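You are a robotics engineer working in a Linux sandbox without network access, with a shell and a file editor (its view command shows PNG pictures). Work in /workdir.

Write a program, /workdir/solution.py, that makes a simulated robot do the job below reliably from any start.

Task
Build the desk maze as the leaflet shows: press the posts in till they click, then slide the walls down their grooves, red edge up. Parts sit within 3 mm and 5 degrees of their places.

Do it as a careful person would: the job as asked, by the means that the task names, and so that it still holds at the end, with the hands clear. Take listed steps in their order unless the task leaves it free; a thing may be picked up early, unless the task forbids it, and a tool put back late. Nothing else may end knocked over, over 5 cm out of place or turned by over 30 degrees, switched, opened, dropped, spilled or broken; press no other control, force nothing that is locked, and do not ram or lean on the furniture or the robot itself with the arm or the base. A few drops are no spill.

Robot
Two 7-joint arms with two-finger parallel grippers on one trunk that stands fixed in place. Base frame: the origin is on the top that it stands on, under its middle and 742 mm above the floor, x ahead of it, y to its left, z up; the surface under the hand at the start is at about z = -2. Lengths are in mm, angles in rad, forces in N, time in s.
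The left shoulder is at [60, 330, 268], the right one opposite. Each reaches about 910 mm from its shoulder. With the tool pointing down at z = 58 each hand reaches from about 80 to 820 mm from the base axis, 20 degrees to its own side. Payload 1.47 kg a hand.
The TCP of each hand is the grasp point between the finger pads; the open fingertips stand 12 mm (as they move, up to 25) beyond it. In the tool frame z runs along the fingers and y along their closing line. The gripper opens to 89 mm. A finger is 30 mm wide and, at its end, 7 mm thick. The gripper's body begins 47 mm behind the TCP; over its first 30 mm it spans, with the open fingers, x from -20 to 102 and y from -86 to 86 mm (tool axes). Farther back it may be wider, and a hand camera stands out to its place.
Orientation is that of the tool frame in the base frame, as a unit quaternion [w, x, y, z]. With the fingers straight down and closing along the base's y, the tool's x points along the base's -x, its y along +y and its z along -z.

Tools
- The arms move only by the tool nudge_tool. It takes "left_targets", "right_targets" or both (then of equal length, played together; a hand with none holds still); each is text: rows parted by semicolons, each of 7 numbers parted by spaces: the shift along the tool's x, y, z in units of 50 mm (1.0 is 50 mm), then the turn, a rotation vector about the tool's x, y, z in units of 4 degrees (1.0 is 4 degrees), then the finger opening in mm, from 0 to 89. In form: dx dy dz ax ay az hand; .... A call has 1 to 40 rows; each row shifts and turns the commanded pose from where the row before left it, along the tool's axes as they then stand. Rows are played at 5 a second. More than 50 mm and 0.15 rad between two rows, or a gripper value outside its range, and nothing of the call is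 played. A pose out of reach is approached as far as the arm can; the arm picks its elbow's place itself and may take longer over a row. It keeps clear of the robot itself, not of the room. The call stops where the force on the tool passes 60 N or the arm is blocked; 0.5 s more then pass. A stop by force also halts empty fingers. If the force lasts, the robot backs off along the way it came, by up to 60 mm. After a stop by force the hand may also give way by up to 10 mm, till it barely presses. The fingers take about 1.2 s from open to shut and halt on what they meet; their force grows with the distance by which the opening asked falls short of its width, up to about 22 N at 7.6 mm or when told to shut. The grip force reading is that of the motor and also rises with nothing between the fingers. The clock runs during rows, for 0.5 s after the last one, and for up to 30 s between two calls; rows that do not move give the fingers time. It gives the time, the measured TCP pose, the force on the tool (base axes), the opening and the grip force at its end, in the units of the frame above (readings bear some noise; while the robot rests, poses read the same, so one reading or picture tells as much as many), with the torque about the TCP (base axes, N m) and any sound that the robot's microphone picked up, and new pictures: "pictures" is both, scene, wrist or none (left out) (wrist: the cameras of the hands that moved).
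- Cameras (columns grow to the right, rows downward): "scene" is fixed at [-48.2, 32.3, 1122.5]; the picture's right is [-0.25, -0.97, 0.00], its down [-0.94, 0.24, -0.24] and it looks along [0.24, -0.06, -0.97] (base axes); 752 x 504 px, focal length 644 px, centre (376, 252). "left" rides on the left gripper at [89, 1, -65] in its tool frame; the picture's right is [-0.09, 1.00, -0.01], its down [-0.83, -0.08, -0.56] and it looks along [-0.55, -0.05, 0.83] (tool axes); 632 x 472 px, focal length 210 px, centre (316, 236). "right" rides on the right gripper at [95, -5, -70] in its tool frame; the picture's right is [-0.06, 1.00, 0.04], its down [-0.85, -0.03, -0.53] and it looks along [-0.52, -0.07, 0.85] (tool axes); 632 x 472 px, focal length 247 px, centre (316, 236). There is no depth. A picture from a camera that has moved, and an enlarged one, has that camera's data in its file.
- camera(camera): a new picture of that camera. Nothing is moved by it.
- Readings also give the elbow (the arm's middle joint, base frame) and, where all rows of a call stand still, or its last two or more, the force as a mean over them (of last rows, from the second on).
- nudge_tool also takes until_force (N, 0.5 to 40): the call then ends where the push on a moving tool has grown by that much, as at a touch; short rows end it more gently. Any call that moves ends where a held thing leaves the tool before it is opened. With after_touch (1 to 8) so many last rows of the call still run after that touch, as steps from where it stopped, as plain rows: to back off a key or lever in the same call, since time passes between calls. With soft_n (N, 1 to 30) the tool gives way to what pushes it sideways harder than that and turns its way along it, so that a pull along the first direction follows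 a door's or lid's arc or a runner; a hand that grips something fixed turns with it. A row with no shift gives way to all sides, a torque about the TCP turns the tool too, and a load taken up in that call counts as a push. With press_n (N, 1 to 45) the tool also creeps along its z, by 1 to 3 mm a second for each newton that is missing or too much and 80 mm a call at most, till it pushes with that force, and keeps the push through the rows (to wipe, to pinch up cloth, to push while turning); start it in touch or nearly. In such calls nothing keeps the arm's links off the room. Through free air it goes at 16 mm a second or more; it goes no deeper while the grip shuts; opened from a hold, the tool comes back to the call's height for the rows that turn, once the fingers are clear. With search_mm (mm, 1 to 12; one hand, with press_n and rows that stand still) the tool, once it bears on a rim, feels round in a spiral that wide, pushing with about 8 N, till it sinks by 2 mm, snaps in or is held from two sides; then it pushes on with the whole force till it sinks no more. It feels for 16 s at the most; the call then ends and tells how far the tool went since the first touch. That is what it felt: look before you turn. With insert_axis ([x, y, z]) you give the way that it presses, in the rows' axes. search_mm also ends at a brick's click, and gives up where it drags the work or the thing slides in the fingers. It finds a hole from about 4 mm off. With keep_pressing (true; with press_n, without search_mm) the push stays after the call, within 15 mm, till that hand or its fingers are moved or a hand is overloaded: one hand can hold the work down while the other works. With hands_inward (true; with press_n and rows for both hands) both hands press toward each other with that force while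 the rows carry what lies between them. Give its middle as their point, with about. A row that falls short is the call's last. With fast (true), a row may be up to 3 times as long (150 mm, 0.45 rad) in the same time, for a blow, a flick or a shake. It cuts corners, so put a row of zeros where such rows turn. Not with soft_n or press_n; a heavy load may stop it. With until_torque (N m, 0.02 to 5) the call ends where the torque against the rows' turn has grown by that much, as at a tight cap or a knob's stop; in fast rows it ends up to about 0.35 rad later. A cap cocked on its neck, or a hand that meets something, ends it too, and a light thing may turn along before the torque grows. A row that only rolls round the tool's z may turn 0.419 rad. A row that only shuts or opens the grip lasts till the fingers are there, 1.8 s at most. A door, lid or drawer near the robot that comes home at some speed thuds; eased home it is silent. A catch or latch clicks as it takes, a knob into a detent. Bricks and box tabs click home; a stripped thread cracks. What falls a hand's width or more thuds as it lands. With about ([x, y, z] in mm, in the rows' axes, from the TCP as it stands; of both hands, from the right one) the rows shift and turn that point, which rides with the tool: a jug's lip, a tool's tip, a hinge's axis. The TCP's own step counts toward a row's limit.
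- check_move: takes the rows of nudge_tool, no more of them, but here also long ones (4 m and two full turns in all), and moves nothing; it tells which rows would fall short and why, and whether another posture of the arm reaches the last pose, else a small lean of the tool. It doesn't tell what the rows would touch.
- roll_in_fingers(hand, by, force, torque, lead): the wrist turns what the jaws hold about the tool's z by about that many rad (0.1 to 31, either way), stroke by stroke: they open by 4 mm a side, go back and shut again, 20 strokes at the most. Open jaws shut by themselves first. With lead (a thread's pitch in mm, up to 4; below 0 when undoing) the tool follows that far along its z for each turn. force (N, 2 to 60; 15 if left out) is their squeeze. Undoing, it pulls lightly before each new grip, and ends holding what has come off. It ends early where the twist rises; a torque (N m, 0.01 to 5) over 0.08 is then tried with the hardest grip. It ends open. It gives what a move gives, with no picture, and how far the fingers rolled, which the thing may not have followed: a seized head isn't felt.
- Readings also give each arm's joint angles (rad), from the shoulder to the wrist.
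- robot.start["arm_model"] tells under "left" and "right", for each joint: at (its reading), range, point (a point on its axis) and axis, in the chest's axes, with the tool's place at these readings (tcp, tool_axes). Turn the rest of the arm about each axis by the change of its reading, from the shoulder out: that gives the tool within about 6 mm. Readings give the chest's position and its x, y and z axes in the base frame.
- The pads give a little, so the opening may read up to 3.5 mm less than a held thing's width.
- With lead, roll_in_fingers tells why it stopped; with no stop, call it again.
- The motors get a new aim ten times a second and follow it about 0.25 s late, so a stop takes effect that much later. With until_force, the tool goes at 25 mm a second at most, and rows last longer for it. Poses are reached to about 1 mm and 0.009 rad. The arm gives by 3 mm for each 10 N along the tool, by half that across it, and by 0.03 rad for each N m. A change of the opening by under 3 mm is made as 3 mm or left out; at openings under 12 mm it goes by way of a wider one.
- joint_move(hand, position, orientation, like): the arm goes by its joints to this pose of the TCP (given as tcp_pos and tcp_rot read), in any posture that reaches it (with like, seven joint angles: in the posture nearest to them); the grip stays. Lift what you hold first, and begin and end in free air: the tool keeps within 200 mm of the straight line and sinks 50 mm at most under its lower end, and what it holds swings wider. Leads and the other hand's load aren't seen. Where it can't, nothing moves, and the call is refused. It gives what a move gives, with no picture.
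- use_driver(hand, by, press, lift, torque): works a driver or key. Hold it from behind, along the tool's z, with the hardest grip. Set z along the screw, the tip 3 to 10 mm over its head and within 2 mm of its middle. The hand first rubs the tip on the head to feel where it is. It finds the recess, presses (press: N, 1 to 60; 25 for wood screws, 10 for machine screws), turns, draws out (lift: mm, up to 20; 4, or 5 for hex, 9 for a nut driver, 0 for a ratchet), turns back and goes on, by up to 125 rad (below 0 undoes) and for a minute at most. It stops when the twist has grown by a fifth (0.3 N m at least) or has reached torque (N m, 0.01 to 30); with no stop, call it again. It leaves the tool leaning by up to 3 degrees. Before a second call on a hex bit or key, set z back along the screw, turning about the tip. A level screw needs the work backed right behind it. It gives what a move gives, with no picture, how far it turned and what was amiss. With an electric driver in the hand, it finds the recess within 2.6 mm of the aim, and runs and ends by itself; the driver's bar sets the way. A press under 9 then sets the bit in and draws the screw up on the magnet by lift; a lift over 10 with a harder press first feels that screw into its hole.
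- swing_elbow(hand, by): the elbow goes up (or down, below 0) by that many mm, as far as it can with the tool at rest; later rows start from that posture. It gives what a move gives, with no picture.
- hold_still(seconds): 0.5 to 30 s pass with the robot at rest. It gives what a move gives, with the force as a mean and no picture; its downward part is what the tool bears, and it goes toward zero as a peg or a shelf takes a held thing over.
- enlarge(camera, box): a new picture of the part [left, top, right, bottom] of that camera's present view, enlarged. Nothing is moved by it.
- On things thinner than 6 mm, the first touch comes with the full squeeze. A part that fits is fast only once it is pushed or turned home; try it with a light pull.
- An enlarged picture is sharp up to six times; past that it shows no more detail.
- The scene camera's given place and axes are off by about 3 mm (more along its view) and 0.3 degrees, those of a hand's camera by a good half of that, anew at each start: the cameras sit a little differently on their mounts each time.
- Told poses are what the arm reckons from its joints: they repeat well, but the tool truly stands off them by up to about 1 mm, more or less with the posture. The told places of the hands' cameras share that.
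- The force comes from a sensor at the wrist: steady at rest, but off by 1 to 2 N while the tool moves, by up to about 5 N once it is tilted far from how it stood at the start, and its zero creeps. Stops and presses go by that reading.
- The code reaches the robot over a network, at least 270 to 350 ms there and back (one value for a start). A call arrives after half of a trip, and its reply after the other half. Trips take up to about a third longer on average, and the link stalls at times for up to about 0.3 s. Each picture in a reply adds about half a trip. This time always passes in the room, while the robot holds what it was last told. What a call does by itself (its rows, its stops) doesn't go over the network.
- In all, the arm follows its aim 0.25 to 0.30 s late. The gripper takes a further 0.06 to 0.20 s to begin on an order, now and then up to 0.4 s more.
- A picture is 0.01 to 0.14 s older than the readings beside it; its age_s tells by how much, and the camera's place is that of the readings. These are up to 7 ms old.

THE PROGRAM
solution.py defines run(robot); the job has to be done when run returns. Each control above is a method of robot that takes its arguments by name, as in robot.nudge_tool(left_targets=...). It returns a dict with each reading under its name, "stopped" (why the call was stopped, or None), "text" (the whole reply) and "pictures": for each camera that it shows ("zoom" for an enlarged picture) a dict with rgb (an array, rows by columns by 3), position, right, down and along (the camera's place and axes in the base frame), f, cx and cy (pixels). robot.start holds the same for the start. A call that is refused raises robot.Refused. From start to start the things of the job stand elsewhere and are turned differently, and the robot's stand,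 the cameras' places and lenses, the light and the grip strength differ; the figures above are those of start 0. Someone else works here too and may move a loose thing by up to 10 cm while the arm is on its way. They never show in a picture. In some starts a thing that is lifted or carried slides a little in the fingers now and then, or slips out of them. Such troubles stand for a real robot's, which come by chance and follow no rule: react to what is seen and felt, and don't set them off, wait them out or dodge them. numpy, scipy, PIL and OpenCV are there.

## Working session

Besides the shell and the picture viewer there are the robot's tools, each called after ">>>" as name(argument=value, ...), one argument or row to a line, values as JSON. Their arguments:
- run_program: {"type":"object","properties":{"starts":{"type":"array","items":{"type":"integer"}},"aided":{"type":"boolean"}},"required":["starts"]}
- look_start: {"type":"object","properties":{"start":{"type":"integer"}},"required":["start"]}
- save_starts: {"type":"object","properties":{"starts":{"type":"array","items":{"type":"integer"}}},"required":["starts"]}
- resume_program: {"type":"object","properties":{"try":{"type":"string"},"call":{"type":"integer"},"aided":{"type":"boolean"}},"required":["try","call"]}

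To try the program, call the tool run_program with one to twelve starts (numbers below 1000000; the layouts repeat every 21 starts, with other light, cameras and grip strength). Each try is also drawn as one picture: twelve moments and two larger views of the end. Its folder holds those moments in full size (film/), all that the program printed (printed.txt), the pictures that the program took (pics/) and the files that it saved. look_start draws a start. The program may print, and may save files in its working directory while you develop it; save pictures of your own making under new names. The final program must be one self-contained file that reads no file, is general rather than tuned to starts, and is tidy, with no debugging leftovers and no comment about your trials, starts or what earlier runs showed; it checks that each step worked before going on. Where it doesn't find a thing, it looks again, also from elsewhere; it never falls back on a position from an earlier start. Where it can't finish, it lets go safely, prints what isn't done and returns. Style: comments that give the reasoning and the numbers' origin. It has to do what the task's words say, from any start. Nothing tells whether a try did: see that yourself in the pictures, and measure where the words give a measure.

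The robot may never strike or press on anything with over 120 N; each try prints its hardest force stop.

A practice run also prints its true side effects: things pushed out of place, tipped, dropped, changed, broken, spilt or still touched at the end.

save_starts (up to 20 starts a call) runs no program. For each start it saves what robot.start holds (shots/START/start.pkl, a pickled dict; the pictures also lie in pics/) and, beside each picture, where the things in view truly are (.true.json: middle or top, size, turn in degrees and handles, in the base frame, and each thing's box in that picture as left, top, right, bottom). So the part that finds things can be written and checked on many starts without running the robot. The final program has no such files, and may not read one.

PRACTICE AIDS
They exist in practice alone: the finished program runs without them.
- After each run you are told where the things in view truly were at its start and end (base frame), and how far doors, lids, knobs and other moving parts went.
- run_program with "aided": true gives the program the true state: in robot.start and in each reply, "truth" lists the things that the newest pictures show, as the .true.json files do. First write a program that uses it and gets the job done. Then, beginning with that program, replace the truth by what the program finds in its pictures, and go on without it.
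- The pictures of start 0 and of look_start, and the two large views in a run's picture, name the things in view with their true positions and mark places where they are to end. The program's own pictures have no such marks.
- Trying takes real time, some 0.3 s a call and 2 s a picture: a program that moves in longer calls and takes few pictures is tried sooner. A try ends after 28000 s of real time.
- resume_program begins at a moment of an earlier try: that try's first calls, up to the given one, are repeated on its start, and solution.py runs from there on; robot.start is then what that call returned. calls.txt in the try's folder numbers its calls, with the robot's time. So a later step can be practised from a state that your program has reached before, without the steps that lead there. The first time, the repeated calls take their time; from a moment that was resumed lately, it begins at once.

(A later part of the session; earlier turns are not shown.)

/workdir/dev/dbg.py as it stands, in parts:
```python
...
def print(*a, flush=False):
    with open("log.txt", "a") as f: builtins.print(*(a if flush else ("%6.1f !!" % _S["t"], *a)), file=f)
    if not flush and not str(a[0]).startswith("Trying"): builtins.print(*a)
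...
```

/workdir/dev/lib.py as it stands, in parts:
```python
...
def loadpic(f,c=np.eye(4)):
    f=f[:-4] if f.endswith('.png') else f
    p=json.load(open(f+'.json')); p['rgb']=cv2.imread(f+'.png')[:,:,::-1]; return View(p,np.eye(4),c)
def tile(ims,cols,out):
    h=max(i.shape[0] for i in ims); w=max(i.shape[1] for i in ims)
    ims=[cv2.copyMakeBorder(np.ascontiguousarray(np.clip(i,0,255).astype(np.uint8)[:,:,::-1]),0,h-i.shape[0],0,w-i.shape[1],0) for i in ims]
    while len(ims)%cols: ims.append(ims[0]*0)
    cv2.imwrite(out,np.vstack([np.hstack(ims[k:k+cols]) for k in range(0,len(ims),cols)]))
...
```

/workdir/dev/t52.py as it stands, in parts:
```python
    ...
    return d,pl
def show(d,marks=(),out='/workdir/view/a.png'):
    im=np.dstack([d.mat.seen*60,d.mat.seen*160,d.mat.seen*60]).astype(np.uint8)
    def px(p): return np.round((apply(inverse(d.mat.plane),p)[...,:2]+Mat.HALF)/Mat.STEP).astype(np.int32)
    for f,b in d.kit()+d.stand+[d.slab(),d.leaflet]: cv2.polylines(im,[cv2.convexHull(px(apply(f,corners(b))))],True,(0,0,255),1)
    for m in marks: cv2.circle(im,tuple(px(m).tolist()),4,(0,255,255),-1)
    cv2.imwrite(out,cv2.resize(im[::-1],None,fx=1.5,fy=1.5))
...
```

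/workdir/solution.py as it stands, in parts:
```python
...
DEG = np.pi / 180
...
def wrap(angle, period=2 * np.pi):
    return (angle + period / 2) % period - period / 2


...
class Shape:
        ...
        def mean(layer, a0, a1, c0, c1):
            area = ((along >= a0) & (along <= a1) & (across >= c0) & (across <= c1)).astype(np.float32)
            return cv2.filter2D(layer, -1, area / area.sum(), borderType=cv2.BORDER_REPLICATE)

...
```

```bash
cd /workdir/dev; ls ../runs/050_start257 ../runs/050_start257/film; ls ../runs/050_start257/pics | tail -4; cat > t54.py <<'EOF'
from lib import *
# true end poses as the run reported them: x y z turn; twelve walls, then the four posts listed
T={257:"432 45 26 -100;289 22 26 -10;304 113 26 -10;347 -172 26 -10;221 -104 26 80;394 98 26 170;236 -14 26 80;258 -156 26 -10;401 -134 26 80;363 -82 26 -10;252 75 26 -100;416 -45 26 -100;334 15 22 170;229 -59 22 170;318 -74 22 170;349 105 22 170",
258:"306 87 32 175;443 27 32 84;453 121 32 84;254 45 32 84;263 139 32 -96;244 -50 32 84;392 -16 32 -6;287 -101 32 -6;434 -69 32 84;314 182 32 -6;409 173 32 174;381 -111 32 174;448 73 28 174;258 92 28 174;344 -12 28 174;249 -3 28 174",
259:"377 279 31 -171;240 206 31 99;256 108 31 100;330 -28 31 -170;434 239 31 100;451 142 31 -80;411 85 31 9;427 -12 31 9;273 12 31 -80;280 263 31 -170;467 44 31 -80;296 166 31 -170;442 190 27 -171;265 60 27 -170;345 174 27 -170;362 77 27 -170",
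260:"257 190 25 -87;267 3 25 93;316 -41 25 -177;408 -37 25 -177;404 56 25 3;301 239 25 3;449 106 25 -87;261 97 25 93;453 12 25 -87;444 199 25 93;395 243 25 -177;306 146 25 -177;446 152 22 -178;451 59 22 -177;362 -39 22 -177;357 55 22 -178",
261:"291 160 30 6;325 -145 30 6;246 102 30 -83;449 126 30 96;392 170 30 -174;257 1 30 97;302 58 30 -174;427 -133 30 -173;416 -32 30 6;461 24 30 96;472 -77 30 -84;268 -100 30 -84;364 -38 26 -174;376 -139 26 97;466 -26 26 -174;454 75 26 96",
262:"188 -128 28 80;223 69 28 -100;205 -29 28 80;384 -161 28 -100;419 35 28 -100;326 -201 28 -10;344 -104 28 170;378 92 28 -10;280 110 28 170;262 12 28 170;228 -185 28 170;402 -64 28 80;214 20 24 170;329 101 24 170;196 -78 24 170;312 3 24 169",
263:"258 136 24 82;246 44 24 -98;377 -19 24 -8;441 112 24 -97;234 -47 24 83;417 -71 24 -97;400 164 24 173;274 -98 24 -7;297 84 24 172;309 176 24 172;366 -111 24 -7;428 20 24 -98;355 170 20 172;343 78 20 172;331 -13 20 172;435 66 20 172",
264:"435 -73 29 95;389 -127 29 -176;219 112 29 94;288 -135 29 -176;366 173 29 5;265 165 29 4;428 27 29 -86;273 66 29 4;420 128 29 94;235 -88 29 -85;227 11 29 94;380 -27 29 4;338 -131 25 94;231 -38 25 -176;316 169 25 -176;331 -31 25 -176",
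265:"256 -256 28 -5;210 -201 28 -95;368 -164 28 -5;275 -51 28 174;219 -98 28 85;434 -14 28 -95;387 42 28 175;358 -266 28 -5;425 -117 28 85;284 51 28 -5;229 5 28 85;415 -220 28 85;317 -159 24 175;429 -66 24 175;214 -149 24 175;307 -261 24 175",
266:"202 150 27 -80;296 -89 27 10;220 51 27 -80;377 28 27 -170;242 208 27 10;435 -12 27 -80;260 109 27 -170;400 185 27 100;341 226 27 10;238 -48 27 -80;418 86 27 100;395 -71 27 10;409 136 23 -170;328 19 23 -170;346 -80 23 -170;229 1 23 -170"}
ims=[]
for s,t in T.items():
    a=np.array([r.split() for r in t.split(';')],float); z=a[:,0]+1j*a[:,1]; c=z[:12].mean()
    yaw=wrap(a[:,3]*DEG,np.pi/2).mean()-np.pi/2; k=np.exp(1j*yaw); k*=np.abs(((z-c)/k).real).max()/1.5
    g=np.round(2*(z-c)/k)/2; A=np.c_[g,np.ones(16)]; (k,c),*_=np.linalg.lstsq(A,z,rcond=None)
    inner=sorted((w.real+1.5,w.imag+1) for w in g[:12].tolist() if abs(w.real)<1.5 and abs(w.imag)<1)
    print(s,'distinct walls',len(set(g[:12].tolist())),'inner',inner,'off grid %.1f mm'%np.abs(A@[k,c]-z).max(),'%.1f deg'%(np.abs(wrap(a[:,3]*DEG-np.angle(k),np.pi/2)).max()/DEG),'z spread',np.ptp(a[:12,2]),np.ptp(a[12:,2]))
    v=loadpic(sorted(glob.glob(f'/workdir/runs/050_start{s}/pics/*.png'),key=lambda f:int(f.split('/')[-1].split('_')[0]))[-1])
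    im=np.ascontiguousarray(v.rgb.copy()); cv2.putText(im,str(s),(4,28),0,1,(255,255,0),2); ims.append(cv2.resize(im,None,fx=.78,fy=.78,interpolation=cv2.INTER_AREA))
tile(ims,4,'/workdir/view/a.png')
EOF
python t54.py; md5sum ../solution.py ../runs/050_start266/solution.py
```

```text
../runs/050_start257:
calls.txt
film
film.png
pics
printed.txt
solution.py

../runs/050_start257/film:
00_0s.png
01_46s.png
02_123s.png
03_176s.png
04_256s.png
05_408s.png
06_565s.png
07_930s.png
08_1092s.png
09_1279s.png
10_1574s.png
11_1825s.png
863_zoom.json
863_zoom.png
868_right.json
868_right.png
257 distinct walls 12 inner [(1.0, 0.5), (2.0, 1.5)] off grid 1.0 mm 0.3 deg z spread 0.0 0.0
258 distinct walls 12 inner [(1.0, 0.5), (2.0, 1.5)] off grid 1.0 mm 0.6 deg z spread 0.0 0.0
259 distinct walls 12 inner [(1.0, 0.5), (2.0, 1.5)] off grid 0.8 mm 0.7 deg z spread 0.0 0.0
260 distinct walls 12 inner [(1.0, 0.5), (2.0, 1.5)] off grid 0.8 mm 0.8 deg z spread 0.0 0.0
261 distinct walls 12 inner [(1.0, 0.5), (2.0, 1.5)] off grid 0.9 mm 0.5 deg z spread 0.0 0.0
262 distinct walls 12 inner [(1.0, 0.5), (2.0, 1.5)] off grid 1.1 mm 1.0 deg z spread 0.0 0.0
263 distinct walls 12 inner [(1.0, 0.5), (2.0, 1.5)] off grid 1.0 mm 0.6 deg z spread 0.0 0.0
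264 distinct walls 12 inner [(1.0, 0.5), (2.0, 1.5)] off grid 1.0 mm 0.6 deg z spread 0.0 0.0
265 distinct walls 12 inner [(1.0, 0.5), (2.0, 1.5)] off grid 0.8 mm 0.7 deg z spread 0.0 0.0
266 distinct walls 12 inner [(1.0, 0.5), (2.0, 1.5)] off grid 0.8 mm 0.3 deg z spread 0.0 0.0
304094e56212e214a29d0e38e6bc21bf  ../solution.py
304094e56212e214a29d0e38e6bc21bf  ../runs/050_start266/solution.py
```

View /workdir/view/a.png

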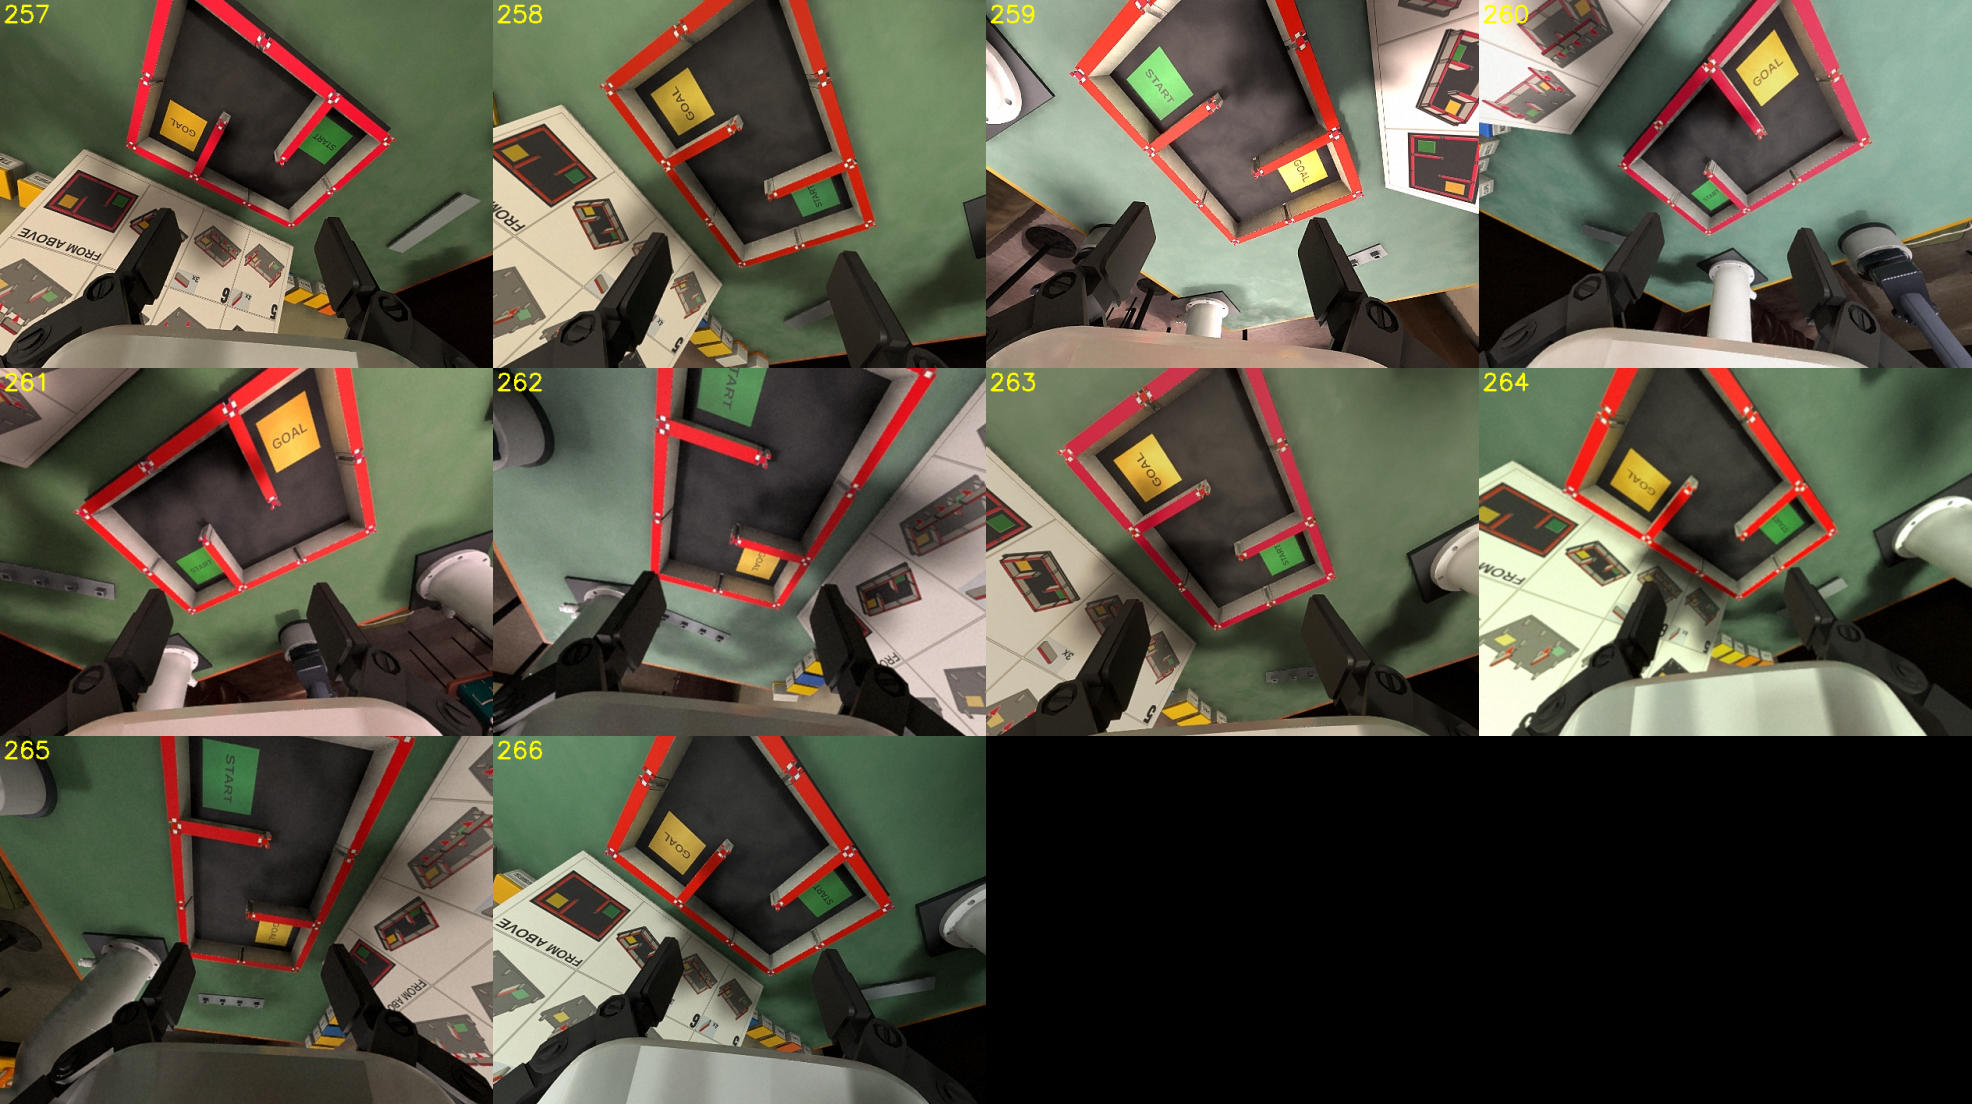

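View /workdir/runs/050_start257/film.png

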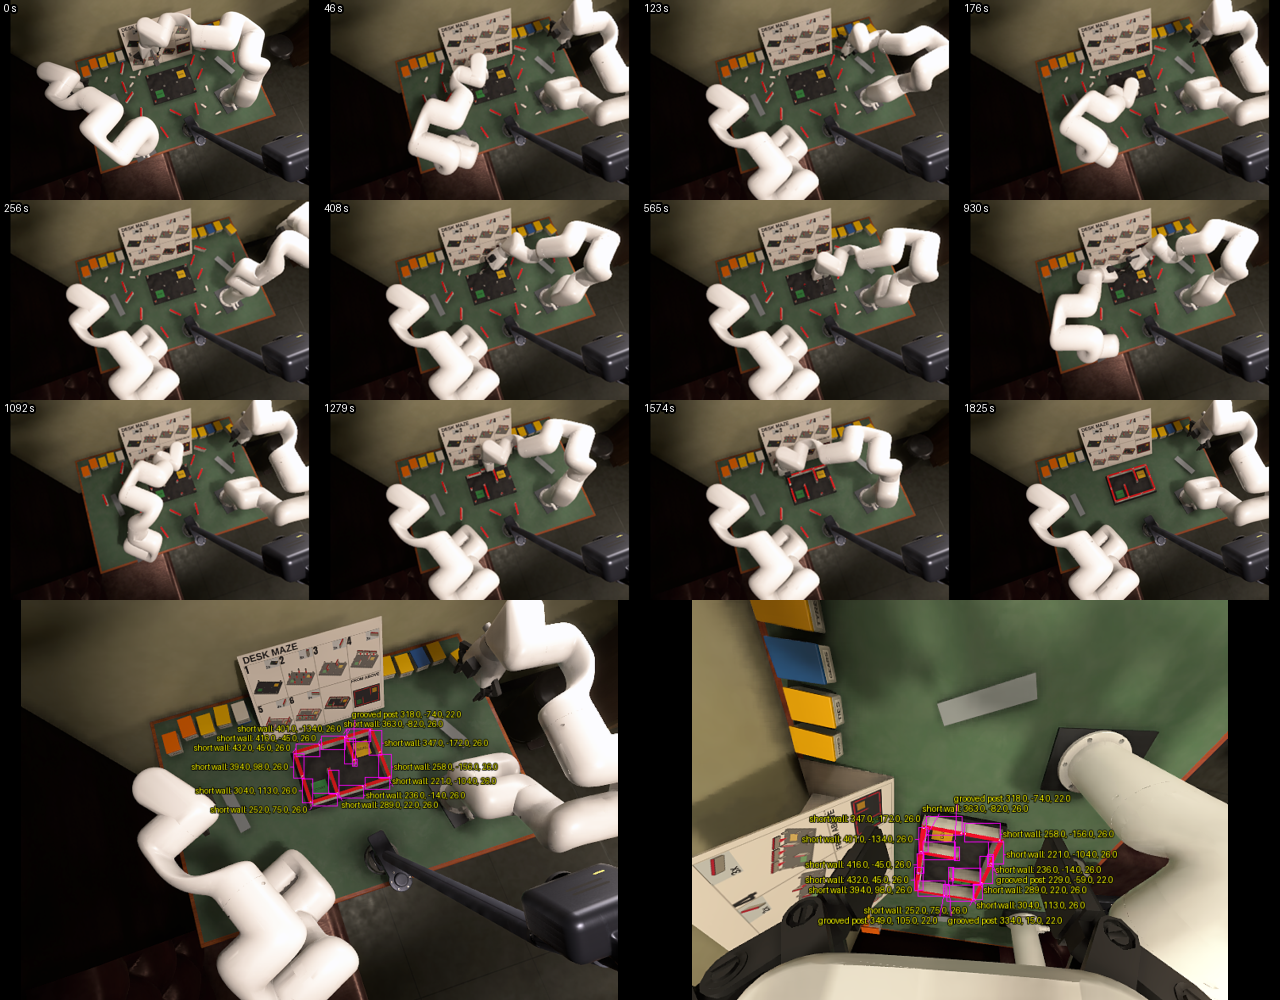

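```bash
cd /workdir; md5sum solution.py runs/050_start266/solution.py; grep -n -E "^\s*log\(|open\(|pickle|truth|debug" solution.py; grep -n -E "^(import|from) " solution.py; python -m py_compile solution.py && echo compiles; cat runs/050_start*/printed.txt | sed 's/stopped.*tool.*/stopped: held thing left/' | sort | uniq -c
```

```text
304094e56212e214a29d0e38e6bc21bf  solution.py
304094e56212e214a29d0e38e6bc21bf  runs/050_start266/solution.py
10:import collections
11:import contextlib
12:import copy
13:import itertools
15:import cv2
16:import numpy as np
17:from scipy import ndimage
18:from scipy.optimize import least_squares
19:from scipy.spatial.transform import Rotation
compiles
      1 A post has slipped out of the right hand.
      1 A wall has slipped out of the left hand.
      2 A wall has slipped out of the right hand.
     12 The maze is built.
      4 Trying again: stopped: held thing left
      4 Trying again: the fingers came down on something
      2 Trying again: the fingers have missed the post
      1 Trying again: the post has turned in the fingers
      2 Trying again: the wall has turned in the fingers
      4 Trying again: there is no post where one was seen
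```

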